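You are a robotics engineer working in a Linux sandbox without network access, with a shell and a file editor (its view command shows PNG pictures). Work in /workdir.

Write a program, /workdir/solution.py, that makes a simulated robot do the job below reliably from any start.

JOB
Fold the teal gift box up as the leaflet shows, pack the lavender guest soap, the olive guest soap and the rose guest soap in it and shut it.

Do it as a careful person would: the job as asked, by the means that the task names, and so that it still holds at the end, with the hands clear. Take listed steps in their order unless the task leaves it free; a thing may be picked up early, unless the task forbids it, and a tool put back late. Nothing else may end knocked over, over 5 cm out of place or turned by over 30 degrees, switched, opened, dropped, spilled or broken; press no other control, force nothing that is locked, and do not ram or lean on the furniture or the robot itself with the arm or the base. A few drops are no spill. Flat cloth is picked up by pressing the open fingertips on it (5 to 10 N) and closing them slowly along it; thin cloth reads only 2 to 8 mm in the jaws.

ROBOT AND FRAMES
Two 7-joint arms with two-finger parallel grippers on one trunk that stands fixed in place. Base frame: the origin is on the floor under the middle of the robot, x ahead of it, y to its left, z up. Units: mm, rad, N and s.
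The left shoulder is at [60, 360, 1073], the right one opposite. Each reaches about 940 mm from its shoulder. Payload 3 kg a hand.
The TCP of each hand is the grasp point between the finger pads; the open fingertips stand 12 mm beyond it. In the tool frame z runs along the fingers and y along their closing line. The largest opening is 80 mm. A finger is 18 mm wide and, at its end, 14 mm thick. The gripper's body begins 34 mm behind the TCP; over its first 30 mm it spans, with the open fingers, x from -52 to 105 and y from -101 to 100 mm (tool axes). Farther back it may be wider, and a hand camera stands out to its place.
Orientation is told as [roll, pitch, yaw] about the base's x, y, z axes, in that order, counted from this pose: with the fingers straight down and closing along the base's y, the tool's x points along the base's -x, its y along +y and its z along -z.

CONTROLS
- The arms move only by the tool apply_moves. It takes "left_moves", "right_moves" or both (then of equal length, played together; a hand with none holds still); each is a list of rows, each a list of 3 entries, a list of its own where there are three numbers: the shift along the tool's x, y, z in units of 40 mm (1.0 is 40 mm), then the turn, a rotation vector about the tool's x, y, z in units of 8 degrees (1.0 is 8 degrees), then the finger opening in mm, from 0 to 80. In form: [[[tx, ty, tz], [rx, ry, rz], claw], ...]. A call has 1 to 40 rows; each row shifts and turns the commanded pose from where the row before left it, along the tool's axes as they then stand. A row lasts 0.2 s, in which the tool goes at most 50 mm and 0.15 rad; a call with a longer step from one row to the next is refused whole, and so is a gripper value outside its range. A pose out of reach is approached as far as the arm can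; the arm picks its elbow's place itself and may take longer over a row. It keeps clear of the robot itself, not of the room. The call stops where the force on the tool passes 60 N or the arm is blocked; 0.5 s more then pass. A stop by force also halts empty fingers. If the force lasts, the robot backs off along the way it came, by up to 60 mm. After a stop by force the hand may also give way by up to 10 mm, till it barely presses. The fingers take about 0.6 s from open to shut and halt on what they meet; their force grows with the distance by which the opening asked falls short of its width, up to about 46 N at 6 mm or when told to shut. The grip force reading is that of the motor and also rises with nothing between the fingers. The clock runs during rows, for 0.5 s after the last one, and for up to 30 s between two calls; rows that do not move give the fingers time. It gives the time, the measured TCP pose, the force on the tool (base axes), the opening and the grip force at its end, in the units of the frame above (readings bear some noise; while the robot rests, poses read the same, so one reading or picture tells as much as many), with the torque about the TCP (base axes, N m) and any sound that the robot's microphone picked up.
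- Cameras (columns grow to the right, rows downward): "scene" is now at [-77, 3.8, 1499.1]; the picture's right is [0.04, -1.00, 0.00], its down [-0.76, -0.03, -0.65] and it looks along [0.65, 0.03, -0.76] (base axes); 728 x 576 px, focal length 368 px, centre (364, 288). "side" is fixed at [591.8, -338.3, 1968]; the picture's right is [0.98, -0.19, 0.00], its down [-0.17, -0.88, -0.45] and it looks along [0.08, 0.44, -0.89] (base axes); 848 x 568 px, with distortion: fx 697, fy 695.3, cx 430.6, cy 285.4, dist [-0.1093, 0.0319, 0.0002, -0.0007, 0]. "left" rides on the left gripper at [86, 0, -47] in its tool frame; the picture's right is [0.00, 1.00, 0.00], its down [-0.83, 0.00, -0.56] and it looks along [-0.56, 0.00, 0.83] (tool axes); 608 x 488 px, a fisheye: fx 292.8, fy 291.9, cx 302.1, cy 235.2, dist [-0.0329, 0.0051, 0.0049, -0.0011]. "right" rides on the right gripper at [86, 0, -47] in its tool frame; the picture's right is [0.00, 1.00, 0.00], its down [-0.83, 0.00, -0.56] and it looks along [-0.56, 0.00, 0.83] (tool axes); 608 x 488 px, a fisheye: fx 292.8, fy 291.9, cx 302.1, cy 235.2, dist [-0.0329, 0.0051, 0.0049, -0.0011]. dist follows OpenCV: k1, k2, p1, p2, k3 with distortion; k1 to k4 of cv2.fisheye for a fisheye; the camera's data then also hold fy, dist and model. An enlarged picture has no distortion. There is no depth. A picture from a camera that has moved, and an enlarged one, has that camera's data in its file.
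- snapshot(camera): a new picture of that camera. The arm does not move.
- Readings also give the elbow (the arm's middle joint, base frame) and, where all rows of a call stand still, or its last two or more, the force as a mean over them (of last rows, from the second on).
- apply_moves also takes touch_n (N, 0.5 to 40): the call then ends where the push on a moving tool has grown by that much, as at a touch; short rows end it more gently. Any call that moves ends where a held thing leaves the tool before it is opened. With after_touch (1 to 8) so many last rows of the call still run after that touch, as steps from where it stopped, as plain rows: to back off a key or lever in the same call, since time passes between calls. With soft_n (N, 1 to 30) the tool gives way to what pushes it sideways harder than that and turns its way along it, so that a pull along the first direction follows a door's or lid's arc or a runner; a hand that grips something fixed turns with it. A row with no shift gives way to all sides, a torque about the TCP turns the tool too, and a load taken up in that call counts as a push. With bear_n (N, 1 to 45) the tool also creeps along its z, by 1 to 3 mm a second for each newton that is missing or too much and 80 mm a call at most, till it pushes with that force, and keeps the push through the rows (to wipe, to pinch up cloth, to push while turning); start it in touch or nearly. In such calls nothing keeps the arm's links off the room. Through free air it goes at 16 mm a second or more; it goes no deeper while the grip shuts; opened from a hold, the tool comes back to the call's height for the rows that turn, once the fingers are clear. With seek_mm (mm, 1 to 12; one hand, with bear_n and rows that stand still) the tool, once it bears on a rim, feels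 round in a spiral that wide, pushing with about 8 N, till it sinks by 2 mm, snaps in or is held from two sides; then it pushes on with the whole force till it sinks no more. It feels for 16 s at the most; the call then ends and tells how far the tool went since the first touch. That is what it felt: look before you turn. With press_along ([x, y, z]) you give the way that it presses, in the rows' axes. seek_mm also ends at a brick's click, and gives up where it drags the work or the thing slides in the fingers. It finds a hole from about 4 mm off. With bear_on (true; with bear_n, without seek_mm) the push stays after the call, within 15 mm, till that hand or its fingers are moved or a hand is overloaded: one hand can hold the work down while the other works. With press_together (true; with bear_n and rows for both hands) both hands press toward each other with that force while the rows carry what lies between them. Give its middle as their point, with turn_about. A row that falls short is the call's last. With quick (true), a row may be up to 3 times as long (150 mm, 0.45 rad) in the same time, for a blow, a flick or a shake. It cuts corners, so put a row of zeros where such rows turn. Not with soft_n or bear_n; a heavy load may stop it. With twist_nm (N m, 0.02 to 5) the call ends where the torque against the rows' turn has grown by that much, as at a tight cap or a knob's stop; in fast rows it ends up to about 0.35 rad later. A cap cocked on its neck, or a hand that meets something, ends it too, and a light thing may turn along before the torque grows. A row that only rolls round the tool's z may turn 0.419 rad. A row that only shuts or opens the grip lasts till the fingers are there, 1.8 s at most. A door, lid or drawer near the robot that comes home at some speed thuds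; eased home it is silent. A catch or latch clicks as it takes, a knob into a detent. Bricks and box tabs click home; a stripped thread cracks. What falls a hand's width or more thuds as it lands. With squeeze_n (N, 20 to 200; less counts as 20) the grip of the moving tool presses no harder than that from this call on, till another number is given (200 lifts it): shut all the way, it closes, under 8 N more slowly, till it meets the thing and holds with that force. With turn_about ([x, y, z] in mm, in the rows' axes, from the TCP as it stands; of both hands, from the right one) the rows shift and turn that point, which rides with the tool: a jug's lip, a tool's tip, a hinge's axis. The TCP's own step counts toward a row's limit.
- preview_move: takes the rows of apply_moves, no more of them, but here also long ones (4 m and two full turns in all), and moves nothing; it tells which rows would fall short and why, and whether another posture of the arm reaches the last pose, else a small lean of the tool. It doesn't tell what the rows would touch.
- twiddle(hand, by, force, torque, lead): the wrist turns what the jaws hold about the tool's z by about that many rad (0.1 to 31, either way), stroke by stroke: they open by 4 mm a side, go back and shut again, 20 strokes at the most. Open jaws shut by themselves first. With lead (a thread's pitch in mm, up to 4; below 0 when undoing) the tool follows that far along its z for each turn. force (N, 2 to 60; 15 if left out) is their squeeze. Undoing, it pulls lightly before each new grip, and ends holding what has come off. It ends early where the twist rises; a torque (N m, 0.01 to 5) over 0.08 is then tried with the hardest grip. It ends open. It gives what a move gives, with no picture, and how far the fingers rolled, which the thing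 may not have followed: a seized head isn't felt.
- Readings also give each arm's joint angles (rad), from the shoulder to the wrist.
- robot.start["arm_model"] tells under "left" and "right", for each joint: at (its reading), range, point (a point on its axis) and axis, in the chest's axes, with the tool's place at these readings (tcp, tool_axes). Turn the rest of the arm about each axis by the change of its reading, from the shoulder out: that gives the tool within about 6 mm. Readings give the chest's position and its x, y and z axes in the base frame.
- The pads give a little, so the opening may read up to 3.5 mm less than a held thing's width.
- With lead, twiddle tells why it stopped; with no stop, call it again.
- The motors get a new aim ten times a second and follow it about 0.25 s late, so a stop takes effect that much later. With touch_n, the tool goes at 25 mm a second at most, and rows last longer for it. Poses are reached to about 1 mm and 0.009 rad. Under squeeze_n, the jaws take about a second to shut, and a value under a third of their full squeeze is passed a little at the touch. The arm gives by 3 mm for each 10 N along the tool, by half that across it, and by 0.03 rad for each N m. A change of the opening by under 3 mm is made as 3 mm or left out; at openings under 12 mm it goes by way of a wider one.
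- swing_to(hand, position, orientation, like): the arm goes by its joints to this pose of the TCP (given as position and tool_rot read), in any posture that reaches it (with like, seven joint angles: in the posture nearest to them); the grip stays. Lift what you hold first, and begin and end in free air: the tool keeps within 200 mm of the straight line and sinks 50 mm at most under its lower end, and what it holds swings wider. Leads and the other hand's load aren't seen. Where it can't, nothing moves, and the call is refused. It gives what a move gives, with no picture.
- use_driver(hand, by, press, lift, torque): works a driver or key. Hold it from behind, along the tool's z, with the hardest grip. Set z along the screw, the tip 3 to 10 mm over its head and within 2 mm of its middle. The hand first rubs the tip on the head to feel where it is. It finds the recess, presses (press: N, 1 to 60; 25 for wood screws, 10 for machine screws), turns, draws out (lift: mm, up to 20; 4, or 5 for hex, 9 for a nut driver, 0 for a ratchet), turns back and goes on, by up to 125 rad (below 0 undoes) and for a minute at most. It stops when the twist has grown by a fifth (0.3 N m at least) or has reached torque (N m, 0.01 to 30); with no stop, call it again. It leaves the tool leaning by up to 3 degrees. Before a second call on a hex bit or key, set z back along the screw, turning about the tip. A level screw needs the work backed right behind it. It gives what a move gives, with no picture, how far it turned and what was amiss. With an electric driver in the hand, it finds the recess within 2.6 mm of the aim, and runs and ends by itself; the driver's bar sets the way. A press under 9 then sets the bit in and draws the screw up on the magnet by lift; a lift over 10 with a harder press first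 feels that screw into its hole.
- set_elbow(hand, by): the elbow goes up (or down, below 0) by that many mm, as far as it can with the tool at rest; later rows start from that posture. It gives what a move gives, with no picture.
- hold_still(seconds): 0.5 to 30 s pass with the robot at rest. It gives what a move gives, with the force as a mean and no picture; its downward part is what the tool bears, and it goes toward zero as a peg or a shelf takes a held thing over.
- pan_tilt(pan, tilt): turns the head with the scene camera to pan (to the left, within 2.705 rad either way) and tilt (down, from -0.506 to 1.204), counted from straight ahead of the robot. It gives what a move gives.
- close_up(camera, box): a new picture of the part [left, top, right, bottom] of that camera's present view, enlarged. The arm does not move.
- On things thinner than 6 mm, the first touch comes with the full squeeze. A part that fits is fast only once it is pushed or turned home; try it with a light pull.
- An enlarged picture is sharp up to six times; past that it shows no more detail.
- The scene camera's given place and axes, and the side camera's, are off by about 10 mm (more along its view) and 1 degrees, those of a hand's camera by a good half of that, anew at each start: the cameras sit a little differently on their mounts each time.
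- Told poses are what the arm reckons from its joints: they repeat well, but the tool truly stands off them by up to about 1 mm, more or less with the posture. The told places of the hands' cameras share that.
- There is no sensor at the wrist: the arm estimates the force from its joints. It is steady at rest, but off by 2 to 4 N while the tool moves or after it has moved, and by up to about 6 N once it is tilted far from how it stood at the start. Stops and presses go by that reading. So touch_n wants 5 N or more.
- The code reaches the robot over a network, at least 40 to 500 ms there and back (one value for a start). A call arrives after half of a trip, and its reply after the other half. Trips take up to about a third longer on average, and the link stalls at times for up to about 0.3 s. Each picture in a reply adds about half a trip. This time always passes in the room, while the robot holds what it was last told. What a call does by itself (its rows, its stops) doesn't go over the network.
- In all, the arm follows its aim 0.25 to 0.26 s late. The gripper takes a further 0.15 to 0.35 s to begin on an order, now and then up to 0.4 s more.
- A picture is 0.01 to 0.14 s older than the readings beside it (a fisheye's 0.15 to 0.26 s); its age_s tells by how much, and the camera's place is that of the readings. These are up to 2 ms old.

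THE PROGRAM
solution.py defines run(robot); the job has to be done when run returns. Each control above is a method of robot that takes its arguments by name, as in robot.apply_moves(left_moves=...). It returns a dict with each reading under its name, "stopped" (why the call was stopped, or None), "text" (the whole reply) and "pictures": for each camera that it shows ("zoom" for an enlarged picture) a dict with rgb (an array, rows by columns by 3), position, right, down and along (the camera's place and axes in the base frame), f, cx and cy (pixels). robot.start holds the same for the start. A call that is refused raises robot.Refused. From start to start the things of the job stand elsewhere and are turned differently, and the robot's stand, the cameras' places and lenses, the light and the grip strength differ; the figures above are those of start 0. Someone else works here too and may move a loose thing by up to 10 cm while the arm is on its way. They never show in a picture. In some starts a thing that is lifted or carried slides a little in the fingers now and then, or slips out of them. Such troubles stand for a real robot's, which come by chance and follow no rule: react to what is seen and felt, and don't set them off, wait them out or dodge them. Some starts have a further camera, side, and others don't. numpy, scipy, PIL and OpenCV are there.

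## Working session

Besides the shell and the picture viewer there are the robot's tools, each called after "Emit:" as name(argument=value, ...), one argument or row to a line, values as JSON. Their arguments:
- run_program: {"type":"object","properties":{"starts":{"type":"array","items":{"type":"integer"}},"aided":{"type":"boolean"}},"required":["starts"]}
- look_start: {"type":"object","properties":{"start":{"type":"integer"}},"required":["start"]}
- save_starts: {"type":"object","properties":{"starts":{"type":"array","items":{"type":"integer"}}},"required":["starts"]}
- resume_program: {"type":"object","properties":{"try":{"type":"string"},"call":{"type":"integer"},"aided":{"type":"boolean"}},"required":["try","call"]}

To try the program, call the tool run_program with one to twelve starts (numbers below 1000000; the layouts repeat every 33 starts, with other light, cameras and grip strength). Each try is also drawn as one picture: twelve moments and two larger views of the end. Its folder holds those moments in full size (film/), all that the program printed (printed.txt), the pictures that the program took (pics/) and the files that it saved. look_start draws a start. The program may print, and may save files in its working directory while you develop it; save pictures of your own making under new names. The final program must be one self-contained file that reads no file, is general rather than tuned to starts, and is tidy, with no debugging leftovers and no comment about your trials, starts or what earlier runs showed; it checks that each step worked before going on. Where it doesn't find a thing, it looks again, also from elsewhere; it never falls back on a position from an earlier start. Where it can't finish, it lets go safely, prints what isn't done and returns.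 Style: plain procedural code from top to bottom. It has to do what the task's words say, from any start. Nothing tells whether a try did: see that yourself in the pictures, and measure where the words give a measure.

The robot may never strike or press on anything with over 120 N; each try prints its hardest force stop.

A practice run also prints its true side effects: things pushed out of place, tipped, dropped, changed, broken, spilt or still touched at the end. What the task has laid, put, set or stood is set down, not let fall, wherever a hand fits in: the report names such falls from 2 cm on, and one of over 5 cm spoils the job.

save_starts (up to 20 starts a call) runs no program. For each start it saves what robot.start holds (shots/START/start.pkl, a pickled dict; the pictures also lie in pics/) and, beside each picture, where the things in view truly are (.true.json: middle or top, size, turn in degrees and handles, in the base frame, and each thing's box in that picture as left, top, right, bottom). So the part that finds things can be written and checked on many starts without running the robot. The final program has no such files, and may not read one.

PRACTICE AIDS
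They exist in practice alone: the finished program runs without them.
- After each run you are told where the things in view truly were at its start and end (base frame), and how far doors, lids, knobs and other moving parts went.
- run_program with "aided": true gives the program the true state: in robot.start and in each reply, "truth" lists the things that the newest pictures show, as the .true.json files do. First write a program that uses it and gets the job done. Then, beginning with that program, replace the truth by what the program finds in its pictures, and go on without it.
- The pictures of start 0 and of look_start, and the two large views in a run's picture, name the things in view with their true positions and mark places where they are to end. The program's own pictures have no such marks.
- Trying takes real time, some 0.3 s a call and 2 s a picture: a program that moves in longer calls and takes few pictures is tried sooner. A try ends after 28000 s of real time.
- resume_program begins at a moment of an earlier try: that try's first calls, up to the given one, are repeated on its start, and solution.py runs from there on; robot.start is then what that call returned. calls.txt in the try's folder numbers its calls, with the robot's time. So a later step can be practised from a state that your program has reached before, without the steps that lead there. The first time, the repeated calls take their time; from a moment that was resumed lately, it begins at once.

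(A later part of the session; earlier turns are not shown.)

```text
truly, parts that move: teal gift box left back ear turns from 90 (shut) to 0 (open) degrees: 0 at the start, 0 to 149.6 on the way, 89.5 at the end; teal gift box left lid wing turns from 90 (shut) to 0 (open) degrees: 0 at the start, 0 to 169.3 on the way, 97.9 at the end; teal gift box back wall turns from 90 (shut) to 0 (open) degrees: -0 at the start, -0.6 to 90.5 on the way, 87.6 at the end; teal gift box left side turns from 90 (shut) to 0 (open) degrees: 0 at the start, 0 to 132.9 on the way, 89.8 at the end; teal gift box lid turns from 90 (shut) to 0 (open) degrees: -0 at the start, -0.8 to 95.6 on the way, 95.6 at the end; teal gift box right front ear turns from 90 (shut) to 0 (open) degrees: -0 at the start, -0 to 131.1 on the way, 89.6 at the end; teal gift box right side turns from 90 (shut) to 0 (open) degrees: 0 at the start, 0 to 132.8 on the way, 89.8 at the end; teal gift box lid flap turns from 90 (shut) to 0 (open) degrees: 0 at the start, 0 to 114.3 on the way, 84 at the end
The box is folded, packed and shut.

start 1027: the program ran to its end; ended at 1086 s after 521 calls; force stops 0; side effects: none; picture: runs/092_start1027/film.png
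truly, at the start (base frame, mm): teal gift box middle [683.0, 279.0, 736.0], turned -175.0 degrees; lavender guest soap middle [886.0, -60.0, 755.0], turned 107.0 degrees; teal gift box inside top [683.0, 277.0, 738.0], turned -175.0 degrees; olive guest soap middle [816.0, -77.0, 755.0], turned 104.0 degrees; rose guest soap middle [746.0, -95.0, 755.0], turned 101.0 degrees; teal gift box right front ear middle [555.0, 355.0, 736.0], turned to -0.0 degrees (shut 90.0, open 0.0); hand towel middle [776.0, -370.0, 1168.0], its own corners [[658.0, -398.0, 1040.0], [893.0, -356.0, 1041.0], [886.0, -334.0, 1050.0], [659.0, -386.0, 1051.0]], 6% lying open; teal gift box wall top middle [673.0, 391.0, 736.0], turned to -0.0 degrees (shut 90.0, open 0.0); teal gift box front wall middle [675.0, 364.0, 736.0], turned to -0.0 degrees (shut 90.0, open 0.0); teal gift box inner wall middle [670.0, 418.0, 736.0], turned to -0.0 degrees (shut 90.0, open 0.0); teal gift box right side middle [563.0, 268.0, 736.0], turned to 0.0 degrees (shut 90.0, open 0.0); teal gift box right back ear middle [571.0, 183.0, 736.0], turned to 0.0 degrees (shut 90.0, open 0.0); teal gift box left front ear middle [795.0, 377.0, 736.0], turned to -0.0 degrees (shut 90.0, open 0.0); teal gift box lid flap middle [705.0, 37.0, 736.0], turned to 0.0 degrees (shut 90.0, open 0.0); teal gift box back wall middle [691.0, 193.0, 736.0], turned to -0.0 degrees (shut 90.0, open 0.0); teal gift box right lid wing middle [589.0, 100.0, 736.0], turned to 0.0 degrees (shut 90.0, open 0.0)
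truly, at the end (base frame, mm): teal gift box middle [611.0, 88.0, 736.0], turned 7.0 degrees; lavender guest soap middle [647.0, 100.0, 748.0], turned -85.0 degrees; teal gift box inside top [611.0, 89.0, 738.0], turned 7.0 degrees; olive guest soap middle [604.0, 94.0, 748.0], turned -84.0 degrees; rose guest soap middle [562.0, 87.0, 748.0], turned 96.0 degrees; hand towel middle [776.0, -370.0, 1168.0], its own corners [[658.0, -398.0, 1040.0], [893.0, -356.0, 1041.0], [886.0, -334.0, 1050.0], [659.0, -386.0, 1051.0]], 6% lying open
truly, parts that move: teal gift box right front ear turns from 90 (shut) to 0 (open) degrees: -0 at the start, -0 to 128.1 on the way, 89.6 at the end; teal gift box wall top turns from 90 (shut) to 0 (open) degrees: -0 at the start, -0.1 to 97.8 on the way, 91.2 at the end; teal gift box front wall turns from 90 (shut) to 0 (open) degrees: -0 at the start, -0 to 90.6 on the way, 89.4 at the end; teal gift box inner wall turns from 90 (shut) to 0 (open) degrees: -0 at the start, -0.4 to 111.9 on the way, 87.9 at the end; teal gift box right side turns from 90 (shut) to 0 (open) degrees: 0 at the start, 0 to 132 on the way, 89.7 at the end; teal gift box right back ear turns from 90 (shut) to 0 (open) degrees: 0 at the start, 0 to 150.4 on the way, 89.4 at the end; teal gift box left front ear turns from 90 (shut) to 0 (open) degrees: -0 at the start, -0 to 130.7 on the way, 89.6 at the end; teal gift box lid flap turns from 90 (shut) to 0 (open) degrees: 0 at the start, 0 to 113.6 on the way, 84.4 at the end
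The box is folded, packed and shut.

start 1028: the program ran to its end; ended at 1353 s after 549 calls; force stops 0; side effects: none; picture: runs/092_start1028/film.png
truly, at the start (base frame, mm): teal gift box middle [680.0, -30.0, 742.0], turned 20.0 degrees; lavender guest soap middle [507.0, -253.0, 761.0], turned -102.0 degrees; teal gift box inside top [680.0, -28.0, 743.0], turned 20.0 degrees; olive guest soap middle [576.0, -271.0, 761.0], turned -105.0 degrees; rose guest soap middle [646.0, -290.0, 761.0], turned -108.0 degrees; hand towel middle [551.0, -582.0, 1173.0], its own corners [[431.0, -563.0, 1045.0], [665.0, -613.0, 1047.0], [667.0, -590.0, 1055.0], [437.0, -553.0, 1056.0]], 6% lying open; teal gift box lid middle [624.0, 127.0, 742.0], turned to -0.0 degrees (shut 90.0, open 0.0); teal gift box lid flap middle [598.0, 198.0, 742.0], turned to 0.0 degrees (shut 90.0, open 0.0); teal gift box back wall middle [651.0, 51.0, 742.0], turned to -0.0 degrees (shut 90.0, open 0.0); teal gift box left lid wing middle [520.0, 92.0, 742.0], turned to 0.0 degrees (shut 90.0, open 0.0); soap drying board middle [576.0, -271.0, 745.0], turned -105.0 degrees; teal gift box right lid wing middle [726.0, 167.0, 742.0], turned to 0.0 degrees (shut 90.0, open 0.0); teal gift box left back ear middle [538.0, 10.0, 742.0], turned to 0.0 degrees (shut 90.0, open 0.0); teal gift box right back ear middle [765.0, 92.0, 742.0], turned to 0.0 degrees (shut 90.0, open 0.0); teal gift box left side middle [567.0, -71.0, 742.0], turned to 0.0 degrees (shut 90.0, open 0.0); teal gift box left front ear middle [597.0, -153.0, 742.0], turned to -0.0 degrees (shut 90.0, open 0.0)
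truly, at the end (base frame, mm): teal gift box middle [620.0, -6.0, 742.0], turned -6.0 degrees; lavender guest soap middle [664.0, -4.0, 754.0], turned -96.0 degrees; teal gift box inside top [621.0, -5.0, 743.0], turned -6.0 degrees; olive guest soap middle [622.0, 1.0, 754.0], turned -96.0 degrees; rose guest soap middle [581.0, 5.0, 754.0], turned -97.0 degrees; hand towel middle [551.0, -582.0, 1173.0], its own corners [[431.0, -563.0, 1045.0], [665.0, -613.0, 1047.0], [667.0, -590.0, 1055.0], [437.0, -553.0, 1056.0]], 6% lying open; soap drying board middle [576.0, -271.0, 745.0], turned -105.0 degrees
truly, parts that move: teal gift box lid turns from 90 (shut) to 0 (open) degrees: -0 at the start, -0.4 to 95.5 on the way, 95.5 at the end; teal gift box lid flap turns from 90 (shut) to 0 (open) degrees: 0 at the start, 0 to 113.8 on the way, 84.1 at the end; teal gift box back wall turns from 90 (shut) to 0 (open) degrees: -0 at the start, -0.6 to 90.5 on the way, 87.6 at the end; teal gift box left lid wing turns from 90 (shut) to 0 (open) degrees: 0 at the start, -0.1 to 171.9 on the way, 100.5 at the end; teal gift box right lid wing turns from 90 (shut) to 0 (open) degrees: 0 at the start, 0 to 170.6 on the way, 99.8 at the end; teal gift box left back ear turns from 90 (shut) to 0 (open) degrees: 0 at the start, 0 to 149.6 on the way, 89.5 at the end; teal gift box right back ear turns from 90 (shut) to 0 (open) degrees: 0 at the start, 0 to 149.8 on the way, 89.5 at the end; teal gift box left side turns from 90 (shut) to 0 (open) degrees: 0 at the start, 0 to 132.3 on the way, 89.8 at the end
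pack_soap: the fingers did not get the rose soap
The box is folded, packed and shut.

start 1029: the program ran to its end; ended at 1334 s after 578 calls; force stops 0; side effects: none; picture: runs/092_start1029/film.png
truly, at the start (base frame, mm): teal gift box middle [673.0, 318.0, 746.0], turned -162.0 degrees; lavender guest soap middle [673.0, -58.0, 765.0], turned -85.0 degrees; teal gift box inside top [673.0, 316.0, 747.0], turned -162.0 degrees; olive guest soap middle [745.0, -55.0, 765.0], turned -88.0 degrees; rose guest soap middle [817.0, -52.0, 765.0], turned -91.0 degrees; teal gift box right front ear middle [531.0, 364.0, 746.0], turned to -0.0 degrees (shut 90.0, open 0.0); teal gift box wall top middle [638.0, 426.0, 746.0], turned to -0.0 degrees (shut 90.0, open 0.0); teal gift box front wall middle [646.0, 399.0, 746.0], turned to -0.0 degrees (shut 90.0, open 0.0); teal gift box inner wall middle [630.0, 451.0, 746.0], turned to -0.0 degrees (shut 90.0, open 0.0); teal gift box right side middle [558.0, 281.0, 746.0], turned to 0.0 degrees (shut 90.0, open 0.0); hand towel middle [774.0, -334.0, 1177.0], its own corners [[656.0, -360.0, 1049.0], [891.0, -322.0, 1051.0], [885.0, -300.0, 1059.0], [657.0, -348.0, 1060.0]], 6% lying open; soap drying board middle [745.0, -55.0, 749.0], turned -88.0 degrees; teal gift box left front ear middle [761.0, 438.0, 746.0], turned to -0.0 degrees (shut 90.0, open 0.0); teal gift box right back ear middle [585.0, 200.0, 746.0], turned to 0.0 degrees (shut 90.0, open 0.0); teal gift box back wall middle [699.0, 236.0, 746.0], turned to -0.0 degrees (shut 90.0, open 0.0); teal gift box left side middle [788.0, 355.0, 746.0], turned to 0.0 degrees (shut 90.0, open 0.0)
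truly, at the end (base frame, mm): teal gift box middle [593.0, 132.0, 746.0], turned 9.0 degrees; lavender guest soap middle [632.0, 146.0, 758.0], turned -81.0 degrees; teal gift box inside top [592.0, 133.0, 747.0], turned 9.0 degrees; olive guest soap middle [590.0, 139.0, 758.0], turned -82.0 degrees; rose guest soap middle [548.0, 133.0, 758.0], turned 99.0 degrees; hand towel middle [774.0, -334.0, 1177.0], its own corners [[656.0, -360.0, 1049.0], [891.0, -322.0, 1051.0], [885.0, -300.0, 1059.0], [657.0, -348.0, 1060.0]], 6% lying open
truly, parts that move: teal gift box right front ear turns from 90 (shut) to 0 (open) degrees: -0 at the start, -0 to 130.1 on the way, 89.6 at the end; teal gift box wall top turns from 90 (shut) to 0 (open) degrees: -0 at the start, -1.1 to 98.2 on the way, 92 at the end; teal gift box front wall turns from 90 (shut) to 0 (open) degrees: -0 at the start, -0 to 92.4 on the way, 89.4 at the end; teal gift box inner wall turns from 90 (shut) to 0 (open) degrees: -0 at the start, -1.6 to 109.6 on the way, 87.2 at the end; teal gift box right side turns from 90 (shut) to 0 (open) degrees: 0 at the start, 0 to 133.3 on the way, 89.8 at the end; teal gift box left front ear turns from 90 (shut) to 0 (open) degrees: -0 at the start, -2.2 to 125.2 on the way, 89.6 at the end; teal gift box right back ear turns from 90 (shut) to 0 (open) degrees: 0 at the start, 0 to 150.5 on the way, 89.4 at the end; teal gift box back wall turns from 90 (shut) to 0 (open) degrees: -0 at the start, -0.5 to 90.5 on the way, 87.6 at the end
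The box is folded, packed and shut.

start 1030: the program ran to its end; ended at 1297 s after 596 calls; force stops 0; side effects: none; picture: runs/092_start1030/film.png
truly, at the start (base frame, mm): teal gift box middle [696.0, 344.0, 750.0], turned 43.0 degrees; lavender guest soap middle [761.0, -45.0, 769.0], turned 19.0 degrees; teal gift box inside top [695.0, 345.0, 751.0], turned 43.0 degrees; olive guest soap middle [741.0, 24.0, 769.0], turned 16.0 degrees; rose guest soap middle [721.0, 94.0, 769.0], turned 13.0 degrees; teal gift box left back ear middle [550.0, 323.0, 750.0], turned to 0.0 degrees (shut 90.0, open 0.0); teal gift box left lid wing middle [501.0, 392.0, 750.0], turned to 0.0 degrees (shut 90.0, open 0.0); teal gift box left side middle [609.0, 261.0, 750.0], turned to 0.0 degrees (shut 90.0, open 0.0); teal gift box back wall middle [637.0, 406.0, 750.0], turned to -0.0 degrees (shut 90.0, open 0.0); teal gift box lid middle [582.0, 465.0, 750.0], turned to -0.0 degrees (shut 90.0, open 0.0); teal gift box lid flap middle [530.0, 520.0, 750.0], turned to 0.0 degrees (shut 90.0, open 0.0); teal gift box left front ear middle [669.0, 198.0, 750.0], turned to -0.0 degrees (shut 90.0, open 0.0); teal gift box front wall middle [755.0, 282.0, 750.0], turned to -0.0 degrees (shut 90.0, open 0.0); teal gift box right lid wing middle [660.0, 542.0, 750.0], turned to 0.0 degrees (shut 90.0, open 0.0); teal gift box right back ear middle [725.0, 489.0, 750.0], turned to 0.0 degrees (shut 90.0, open 0.0); teal gift box wall top middle [774.0, 262.0, 750.0], turned to -0.0 degrees (shut 90.0, open 0.0)
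truly, at the end (base frame, mm): teal gift box middle [550.0, 204.0, 750.0], turned 4.0 degrees; lavender guest soap middle [592.0, 212.0, 762.0], turned 93.0 degrees; teal gift box inside top [550.0, 206.0, 751.0], turned 4.0 degrees; olive guest soap middle [549.0, 211.0, 762.0], turned 94.0 degrees; rose guest soap middle [507.0, 208.0, 762.0], turned 93.0 degrees; hand towel middle [709.0, -305.0, 1181.0], its own corners [[589.0, -321.0, 1053.0], [828.0, -304.0, 1055.0], [823.0, -281.0, 1063.0], [591.0, -309.0, 1064.0]], 6% lying open; teal gift box left back ear middle [476.0, 257.0, 774.0], turned to 89.4 degrees (shut 90.0, open 0.0); teal gift box back wall middle [545.0, 266.0, 774.0], turned to 87.6 degrees (shut 90.0, open 0.0); teal gift box left lid wing middle [460.0, 202.0, 777.0], turned to 98.4 degrees (shut 90.0, open 0.0); teal gift box left side middle [453.0, 197.0, 774.0], turned to 89.7 degrees (shut 90.0, open 0.0); teal gift box lid middle [549.0, 211.0, 795.0], turned to 95.3 degrees (shut 90.0, open 0.0); teal gift box right back ear middle [615.0, 267.0, 774.0], turned to 89.4 degrees (shut 90.0, open 0.0)
truly, parts that move: teal gift box left back ear turns from 90 (shut) to 0 (open) degrees: 0 at the start, 0 to 148.4 on the way, 89.4 at the end; teal gift box left lid wing turns from 90 (shut) to 0 (open) degrees: 0 at the start, 0 to 169.2 on the way, 98.4 at the end; teal gift box left side turns from 90 (shut) to 0 (open) degrees: 0 at the start, 0 to 133.8 on the way, 89.7 at the end; teal gift box back wall turns from 90 (shut) to 0 (open) degrees: -0 at the start, -0.6 to 90.5 on the way, 87.6 at the end; teal gift box lid turns from 90 (shut) to 0 (open) degrees: -0 at the start, -0.5 to 95.3 on the way, 95.3 at the end; teal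 gift box lid flap turns from 90 (shut) to 0 (open) degrees: 0 at the start, 0 to 114.8 on the way, 84.3 at the end; teal gift box left front ear turns from 90 (shut) to 0 (open) degrees: -0 at the start, -0 to 128.7 on the way, 89.6 at the end; teal gift box front wall turns from 90 (shut) to 0 (open) degrees: -0 at the start, -0.6 to 90.5 on the way, 89.4 at the end
pack_soap: the fingers did not get the lavender soap
pack_soap: the left hand did not get where it was sent (stopped in row 4 (left hand): the held thing left the tool; the commanded pose is now the measured one)
The box is folded, packed and shut.

start 1031: the program ran to its end; ended at 1253 s after 552 calls; force stops 0; side effects: none; picture: runs/092_start1031/film.png
truly, at the start (base frame, mm): teal gift box middle [684.0, 201.0, 751.0], turned -4.0 degrees; lavender guest soap middle [682.0, -241.0, 770.0], turned -3.0 degrees; teal gift box inside top [684.0, 203.0, 752.0], turned -4.0 degrees; olive guest soap middle [689.0, -169.0, 770.0], turned -6.0 degrees; rose guest soap middle [696.0, -97.0, 770.0], turned -9.0 degrees; teal gift box left back ear middle [570.0, 295.0, 751.0], turned to 0.0 degrees (shut 90.0, open 0.0); teal gift box left lid wing middle [587.0, 378.0, 751.0], turned to 0.0 degrees (shut 90.0, open 0.0); teal gift box left side middle [563.0, 210.0, 751.0], turned to 0.0 degrees (shut 90.0, open 0.0); teal gift box back wall middle [690.0, 287.0, 751.0], turned to -0.0 degrees (shut 90.0, open 0.0); teal gift box lid middle [696.0, 367.0, 751.0], turned to -0.0 degrees (shut 90.0, open 0.0); hand towel middle [762.0, -480.0, 1182.0], its own corners [[641.0, -494.0, 1054.0], [880.0, -480.0, 1056.0], [875.0, -457.0, 1064.0], [643.0, -483.0, 1065.0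]], 6% lying open; teal gift box lid flap middle [702.0, 443.0, 751.0], turned to 0.0 degrees (shut 90.0, open 0.0); teal gift box left front ear middle [557.0, 123.0, 751.0], turned to -0.0 degrees (shut 90.0, open 0.0); soap drying board middle [689.0, -169.0, 754.0], turned -6.0 degrees; teal gift box front wall middle [677.0, 116.0, 751.0], turned to -0.0 degrees (shut 90.0, open 0.0); teal gift box right lid wing middle [806.0, 362.0, 751.0], turned to 0.0 degrees (shut 90.0, open 0.0)
truly, at the end (base frame, mm): teal gift box middle [622.0, 93.0, 751.0], turned 4.0 degrees; lavender guest soap middle [660.0, 104.0, 763.0], turned -86.0 degrees; teal gift box inside top [622.0, 95.0, 752.0], turned 4.0 degrees; olive guest soap middle [618.0, 103.0, 763.0], turned -87.0 degrees; rose guest soap middle [576.0, 99.0, 763.0], turned -86.0 degrees
truly, parts that move: teal gift box left back ear turns from 90 (shut) to 0 (open) degrees: 0 at the start, 0 to 148.4 on the way, 89.4 at the end; teal gift box left lid wing turns from 90 (shut) to 0 (open) degrees: 0 at the start, 0 to 170.4 on the way, 99.6 at the end; teal gift box left side turns from 90 (shut) to 0 (open) degrees: 0 at the start, 0 to 134.1 on the way, 89.8 at the end; teal gift box back wall turns from 90 (shut) to 0 (open) degrees: -0 at the start, -0.6 to 90.5 on the way, 87.6 at the end; teal gift box lid turns from 90 (shut) to 0 (open) degrees: -0 at the start, -0.4 to 95.6 on the way, 95.6 at the end; teal gift box lid flap turns from 90 (shut) to 0 (open) degrees: 0 at the start, 0 to 116 on the way, 84 at the end; teal gift box left front ear turns from 90 (shut) to 0 (open) degrees: -0 at the start, -0 to 127.1 on the way, 89.6 at the end; teal gift box front wall turns from 90 (shut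) to 0 (open) degrees: -0 at the start, -0 to 90.5 on the way, 89.4 at the end
The box is folded, packed and shut.

start 1032: the program ran to its end; ended at 1088 s after 539 calls; force stops 0; side effects: none; picture: runs/092_start1032/film.png
truly, at the start (base frame, mm): teal gift box middle [604.0, 285.0, 736.0], turned 6.0 degrees; lavender guest soap middle [695.0, 26.0, 755.0], turned 136.0 degrees; teal gift box inside top [604.0, 287.0, 738.0], turned 6.0 degrees; olive guest soap middle [643.0, -23.0, 755.0], turned 133.0 degrees; rose guest soap middle [590.0, -72.0, 755.0], turned 130.0 degrees; teal gift box left side middle [484.0, 273.0, 736.0], turned to 0.0 degrees (shut 90.0, open 0.0); teal gift box back wall middle [596.0, 370.0, 736.0], turned to -0.0 degrees (shut 90.0, open 0.0); teal gift box left back ear middle [476.0, 358.0, 736.0], turned to 0.0 degrees (shut 90.0, open 0.0); teal gift box front wall middle [613.0, 200.0, 736.0], turned to -0.0 degrees (shut 90.0, open 0.0); teal gift box left front ear middle [493.0, 186.0, 736.0], turned to -0.0 degrees (shut 90.0, open 0.0); teal gift box wall top middle [615.0, 172.0, 736.0], turned to -0.0 degrees (shut 90.0, open 0.0); teal gift box lid middle [588.0, 450.0, 736.0], turned to -0.0 degrees (shut 90.0, open 0.0); teal gift box left lid wing middle [478.0, 442.0, 736.0], turned to 0.0 degrees (shut 90.0, open 0.0); teal gift box inner wall middle [618.0, 146.0, 736.0], turned to -0.0 degrees (shut 90.0, open 0.0); teal gift box right side middle [724.0, 297.0, 736.0], turned to 0.0 degrees (shut 90.0, open 0.0); teal gift box right back ear middle [716.0, 382.0, 736.0], turned to 0.0 degrees (shut 90.0, open 0.0)
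truly, at the end (base frame, mm): teal gift box middle [509.0, 175.0, 736.0], turned 0.0 degrees; lavender guest soap middle [550.0, 182.0, 748.0], turned 90.0 degrees; teal gift box inside top [509.0, 177.0, 738.0], turned 0.0 degrees; olive guest soap middle [507.0, 182.0, 748.0], turned 89.0 degrees; rose guest soap middle [463.0, 183.0, 748.0], turned 89.0 degrees; hand towel middle [580.0, -400.0, 1167.0], its own corners [[459.0, -406.0, 1039.0], [698.0, -408.0, 1041.0], [695.0, -385.0, 1049.0], [462.0, -395.0, 1051.0]], 6% lying open; teal gift box left back ear middle [439.0, 234.0, 760.0], turned to 89.4 degrees (shut 90.0, open 0.0); teal gift box back wall middle [509.0, 238.0, 760.0], turned to 87.6 degrees (shut 90.0, open 0.0); teal gift box left lid wing middle [420.0, 181.0, 764.0], turned to 99.2 degrees (shut 90.0, open 0.0); teal gift box left side middle [412.0, 175.0, 760.0], turned to 89.7 degrees (shut 90.0, open 0.0); teal gift box lid middle [509.0, 182.0, 781.0], turned to 95.4 degrees (shut 90.0, open 0.0)
truly, parts that move: teal gift box left side turns from 90 (shut) to 0 (open) degrees: 0 at the start, 0 to 133.9 on the way, 89.7 at the end; teal gift box back wall turns from 90 (shut) to 0 (open) degrees: -0 at the start, -0.6 to 90.5 on the way, 87.6 at the end; teal gift box left back ear turns from 90 (shut) to 0 (open) degrees: 0 at the start, 0 to 149.3 on the way, 89.4 at the end; teal gift box front wall turns from 90 (shut) to 0 (open) degrees: -0 at the start, -0 to 90.5 on the way, 89.4 at the end; teal gift box left front ear turns from 90 (shut) to 0 (open) degrees: -0 at the start, -0 to 131.5 on the way, 89.6 at the end; teal gift box wall top turns from 90 (shut) to 0 (open) degrees: -0 at the start, -1 to 98.1 on the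 way, 91.5 at the end; teal gift box lid turns from 90 (shut) to 0 (open) degrees: -0 at the start, -0.4 to 95.4 on the way, 95.4 at the end; teal gift box left lid wing turns from 90 (shut) to 0 (open) degrees: 0 at the start, -0.1 to 170.6 on the way, 99.2 at the end
The box is folded, packed and shut.

start 1033: the program ran to its end; ended at 1139 s after 573 calls; force stops 1, the hardest at 60 N; side effects: none; picture: runs/092_start1033/film.png
truly, at the start (base frame, mm): teal gift box middle [583.0, 199.0, 743.0], turned -33.0 degrees; lavender guest soap middle [587.0, -118.0, 762.0], turned 143.0 degrees; teal gift box inside top [584.0, 200.0, 744.0], turned -33.0 degrees; olive guest soap middle [540.0, -173.0, 762.0], turned 140.0 degrees; rose guest soap middle [494.0, -228.0, 762.0], turned 137.0 degrees; soap drying board middle [540.0, -173.0, 746.0], turned 140.0 degrees; teal gift box back wall middle [630.0, 270.0, 743.0], turned to -0.0 degrees (shut 90.0, open 0.0); teal gift box right front ear middle [635.0, 59.0, 743.0], turned to -0.0 degrees (shut 90.0, open 0.0); teal gift box right back ear middle [731.0, 203.0, 743.0], turned to 0.0 degrees (shut 90.0, open 0.0); teal gift box right side middle [684.0, 132.0, 743.0], turned to 0.0 degrees (shut 90.0, open 0.0); teal gift box inner wall middle [506.0, 82.0, 743.0], turned to -0.0 degrees (shut 90.0, open 0.0); teal gift box lid middle [675.0, 337.0, 743.0], turned to -0.0 degrees (shut 90.0, open 0.0); hand towel middle [605.0, -461.0, 1174.0], its own corners [[485.0, -479.0, 1046.0], [723.0, -458.0, 1048.0], [718.0, -435.0, 1056.0], [487.0, -468.0, 1057.0]], 6% lying open; teal gift box front wall middle [536.0, 127.0, 743.0], turned to -0.0 degrees (shut 90.0, open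 0.0); teal gift box right lid wing middle [768.0, 279.0, 743.0], turned to 0.0 degrees (shut 90.0, open 0.0); teal gift box wall top middle [521.0, 104.0, 743.0], turned to -0.0 degrees (shut 90.0, open 0.0)
truly, at the end (base frame, mm): teal gift box middle [510.0, 140.0, 743.0], turned 10.0 degrees; lavender guest soap middle [549.0, 153.0, 755.0], turned 99.0 degrees; teal gift box inside top [510.0, 141.0, 744.0], turned 10.0 degrees; olive guest soap middle [507.0, 147.0, 755.0], turned 99.0 degrees; rose guest soap middle [465.0, 139.0, 755.0], turned 99.0 degrees; hand towel middle [605.0, -461.0, 1174.0], its own corners [[485.0, -479.0, 1046.0], [723.0, -458.0, 1048.0], [718.0, -435.0, 1056.0], [487.0, -468.0, 1057.0]], 6% lying open; teal gift box left back ear middle [431.0, 185.0, 767.0], turned to 89.8 degrees (shut 90.0, open 0.0); soap drying board middle [540.0, -173.0, 746.0], turned 140.0 degrees; teal gift box back wall middle [499.0, 200.0, 767.0], turned to 90.3 degrees (shut 90.0, open 0.0); small yellow t-shirt middle [655.0, 628.0, 771.0], its own corners (two of the hem, then the upper outer ends) [[603.0, 605.0, 743.0], [608.0, 669.0, 742.0], [625.0, 720.0, 742.0], [701.0, 616.0, 742.0]], the middle of its top edge [637.0, 677.0, 774.0], 21% lying open
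truly, parts that move: teal gift box back wall turns from 90 (shut) to 0 (open) degrees: -0 at the start, -0.6 to 90.6 on the way, 90.3 at the end; teal gift box right front ear turns from 90 (shut) to 0 (open) degrees: -0 at the start, -0 to 133.7 on the way, 89.6 at the end; teal gift box right back ear turns from 90 (shut) to 0 (open) degrees: 0 at the start, 0 to 150.7 on the way, 89.8 at the end; teal gift box right side turns from 90 (shut) to 0 (open) degrees: 0 at the start, 0 to 134 on the way, 89.4 at the end; teal gift box inner wall turns from 90 (shut) to 0 (open) degrees: -0 at the start, -0 to 120 on the way, 89.4 at the end; teal gift box lid turns from 90 (shut) to 0 (open) degrees: -0 at the start, -0.5 to 92 on the way, 92 at the end; teal gift box front wall turns from 90 (shut) to 0 (open) degrees: -0 at the start, -0 to 96 on the way, 89.4 at the end; teal gift box right lid wing turns from 90 (shut) to 0 (open) degrees: 0 at the start, 0 to 168.7 on the way, 98.5 at the end
bring_tray: the box was not carried all the way
The box is folded, packed and shut.

start 1034: the program ran to its end; ended at 1158 s after 571 calls; force stops 0; side effects: none; picture: runs/092_start1034/film.png
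truly, at the start (base frame, mm): teal gift box middle [644.0, 329.0, 739.0], turned 47.0 degrees; lavender guest soap middle [659.0, -68.0, 758.0], turned -55.0 degrees; teal gift box inside top [643.0, 330.0, 741.0], turned 47.0 degrees; olive guest soap middle [720.0, -29.0, 758.0], turned -58.0 degrees; rose guest soap middle [781.0, 9.0, 758.0], turned -61.0 degrees; teal gift box left back ear middle [500.0, 298.0, 739.0], turned to 0.0 degrees (shut 90.0, open 0.0); teal gift box back wall middle [581.0, 387.0, 739.0], turned to -0.0 degrees (shut 90.0, open 0.0); teal gift box left lid wing middle [446.0, 363.0, 739.0], turned to 0.0 degrees (shut 90.0, open 0.0); teal gift box left side middle [563.0, 240.0, 739.0], turned to 0.0 degrees (shut 90.0, open 0.0); teal gift box lid middle [522.0, 442.0, 739.0], turned to -0.0 degrees (shut 90.0, open 0.0); teal gift box lid flap middle [466.0, 493.0, 739.0], turned to 0.0 degrees (shut 90.0, open 0.0); teal gift box left front ear middle [627.0, 181.0, 739.0], turned to -0.0 degrees (shut 90.0, open 0.0); teal gift box front wall middle [707.0, 271.0, 739.0], turned to -0.0 degrees (shut 90.0, open 0.0); teal gift box right back ear middle [663.0, 475.0, 739.0], turned to 0.0 degrees (shut 90.0, open 0.0); teal gift box right lid wing middle [595.0, 524.0, 739.0], turned to 0.0 degrees (shut 90.0, open 0.0); teal gift box right side middle [726.0, 417.0, 739.0], turned to 0.0 degrees (shut 90.0, open 0.0)
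truly, at the end (base frame, mm): teal gift box middle [562.0, 143.0, 739.0], turned 4.0 degrees; lavender guest soap middle [603.0, 152.0, 751.0], turned -87.0 degrees; teal gift box inside top [562.0, 144.0, 741.0], turned 4.0 degrees; olive guest soap middle [560.0, 150.0, 751.0], turned -87.0 degrees; rose guest soap middle [519.0, 148.0, 751.0], turned 93.0 degrees; hand towel middle [687.0, -355.0, 1171.0], its own corners [[568.0, -373.0, 1043.0], [806.0, -351.0, 1044.0], [801.0, -328.0, 1053.0], [570.0, -362.0, 1054.0]], 6% lying open; teal gift box left back ear middle [489.0, 197.0, 763.0], turned to 89.4 degrees (shut 90.0, open 0.0)
truly, parts that move: teal gift box left back ear turns from 90 (shut) to 0 (open) degrees: 0 at the start, -0.1 to 150.3 on the way, 89.4 at the end; teal gift box back wall turns from 90 (shut) to 0 (open) degrees: -0 at the start, -0.6 to 90.5 on the way, 87.6 at the end; teal gift box left lid wing turns from 90 (shut) to 0 (open) degrees: 0 at the start, 0 to 170.5 on the way, 99.5 at the end; teal gift box left side turns from 90 (shut) to 0 (open) degrees: 0 at the start, 0 to 134.1 on the way, 89.8 at the end; teal gift box lid turns from 90 (shut) to 0 (open) degrees: -0 at the start, -0.4 to 95.7 on the way, 95.7 at the end; teal gift box lid flap turns from 90 (shut) to 0 (open) degrees: 0 at the start, 0 to 115.5 on the way, 83.9 at the end; teal gift box left front ear turns from 90 (shut) to 0 (open) degrees: -0 at the start, -0.1 to 123.8 on the way, 89.6 at the end; teal gift box front wall turns from 90 (shut) to 0 (open) degrees: -0 at the start, -0 to 90.5 on the way, 89.4 at the end
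The box is folded, packed and shut.

start 1035: the program ran to its end; ended at 1142 s after 535 calls; force stops 1, the hardest at 60 N; side effects: none; picture: runs/092_start1035/film.png
truly, at the start (base frame, mm): teal gift box middle [657.0, 175.0, 745.0], turned 16.0 degrees; lavender guest soap middle [870.0, -111.0, 764.0], turned 108.0 degrees; teal gift box inside top [656.0, 176.0, 747.0], turned 16.0 degrees; olive guest soap middle [801.0, -130.0, 764.0], turned 105.0 degrees; rose guest soap middle [731.0, -148.0, 764.0], turned 102.0 degrees; hand towel middle [653.0, -415.0, 1177.0], its own corners [[532.0, -415.0, 1049.0], [770.0, -429.0, 1051.0], [768.0, -405.0, 1059.0], [535.0, -404.0, 1060.0]], 6% lying open; teal gift box back wall middle [634.0, 257.0, 745.0], turned to -0.0 degrees (shut 90.0, open 0.0); teal gift box left back ear middle [518.0, 224.0, 745.0], turned to 0.0 degrees (shut 90.0, open 0.0); teal gift box lid middle [612.0, 335.0, 745.0], turned to -0.0 degrees (shut 90.0, open 0.0); teal gift box left lid wing middle [506.0, 308.0, 745.0], turned to 0.0 degrees (shut 90.0, open 0.0); teal gift box left side middle [540.0, 142.0, 745.0], turned to 0.0 degrees (shut 90.0, open 0.0); teal gift box lid flap middle [592.0, 408.0, 745.0], turned to 0.0 degrees (shut 90.0, open 0.0); soap drying board middle [801.0, -130.0, 749.0], turned 105.0 degrees; teal gift box right back ear middle [750.0, 289.0, 745.0], turned to 0.0 degrees (shut 90.0, open 0.0); teal gift box front wall middle [680.0, 92.0, 745.0], turned to -0.0 degrees (shut 90.0, open 0.0); teal gift box left front ear middle [564.0, 58.0, 745.0], turned to -0.0 degrees (shut 90.0, open 0.0)
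truly, at the end (base frame, mm): teal gift box middle [601.0, 74.0, 745.0], turned -1.0 degrees; lavender guest soap middle [641.0, 80.0, 757.0], turned -91.0 degrees; teal gift box inside top [601.0, 76.0, 747.0], turned -1.0 degrees; olive guest soap middle [600.0, 81.0, 757.0], turned 88.0 degrees; rose guest soap middle [559.0, 83.0, 757.0], turned 88.0 degrees; hand towel middle [653.0, -415.0, 1177.0], its own corners [[532.0, -415.0, 1049.0], [770.0, -429.0, 1051.0], [768.0, -405.0, 1059.0], [535.0, -404.0, 1060.0]], 6% lying open
truly, parts that move: teal gift box back wall turns from 90 (shut) to 0 (open) degrees: -0 at the start, -0.7 to 90.5 on the way, 87.6 at the end; teal gift box left back ear turns from 90 (shut) to 0 (open) degrees: 0 at the start, 0 to 150.3 on the way, 89.5 at the end; teal gift box lid turns from 90 (shut) to 0 (open) degrees: -0 at the start, -0.4 to 95.6 on the way, 95.6 at the end; teal gift box left lid wing turns from 90 (shut) to 0 (open) degrees: 0 at the start, 0 to 170.9 on the way, 99.3 at the end; teal gift box left side turns from 90 (shut) to 0 (open) degrees: 0 at the start, 0 to 132.8 on the way, 89.8 at the end; teal gift box lid flap turns from 90 (shut) to 0 (open) degrees: 0 at the start, 0 to 115.2 on the way, 84.1 at the end; teal gift box right back ear turns from 90 (shut) to 0 (open) degrees: 0 at the start, 0 to 151.5 on the way, 89.5 at the end; teal gift box front wall turns from 90 (shut) to 0 (open) degrees: -0 at the start, -0 to 93.6 on the way, 89.4 at the end
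The box is folded, packed and shut.
```

```bash
cd /workdir && head -n 5 runs/092_start1033/calls.txt | cut -c1-250; for s in 1033 1035; do echo == $s; cat runs/092_start$s/printed.txt; grep -n -i -E 'force|stop' runs/092_start$s/calls.txt | grep -v -i 'touch' | cut -c1-260 | head; done; cut -d' ' -f4- runs/092_start1033/calls.txt | sed 's/[0-9.]\+/N/g' | sort | uniq -c | sort -rn | head -n 20 | cut -c1-250
```

```text
1 2.2 s apply_moves
2 4.0 s apply_moves
3 9.3 s swing_to
4 10.7 s apply_moves
5 11.9 s swing_to
== 1033
bring_tray: the box was not carried all the way
The box is folded, packed and shut.
== 1035
The box is folded, packed and shut.
    416 apply_moves
     76 swing_to
     57 close_up
     15 hold_still
      9 snapshot
```

```bash
cd /workdir && cat r.sh b.sh; cat src/m1.py | head -n 80
```

```text
#!/bin/bash
# r.sh try-folder first-step [last-step] ['extra statements']   (resumes after the step before first-step)
cd /workdir; python - "$@" <<'F'
import sys,zlib,re
d,first=sys.argv[1],int(sys.argv[2]); last=int(sys.argv[3]) if len(sys.argv)>3 else 99
n=int(re.search(rf'## done {first-1} \w+ (\d+)',open(f'runs/{d}/log.txt').read())[1])
z=zlib.compress(open(f'runs/{d}/state{n:03d}.pkl','rb').read())
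open('src/m2.py','w').write(f"STATE=_pickle.loads(__import__('zlib').decompress({z!r})); FIRST={first}; LAST={last}; N0={n}\n"+(sys.argv[4] if len(sys.argv)>4 else '')+'\n')
print('resume',d,n)
F
./b.sh m2
#!/bin/bash
cd /workdir; cat src/p*.py src/tail.py src/$1.py > solution.py; python -c "import ast;ast.parse(open('solution.py').read())"; date
```

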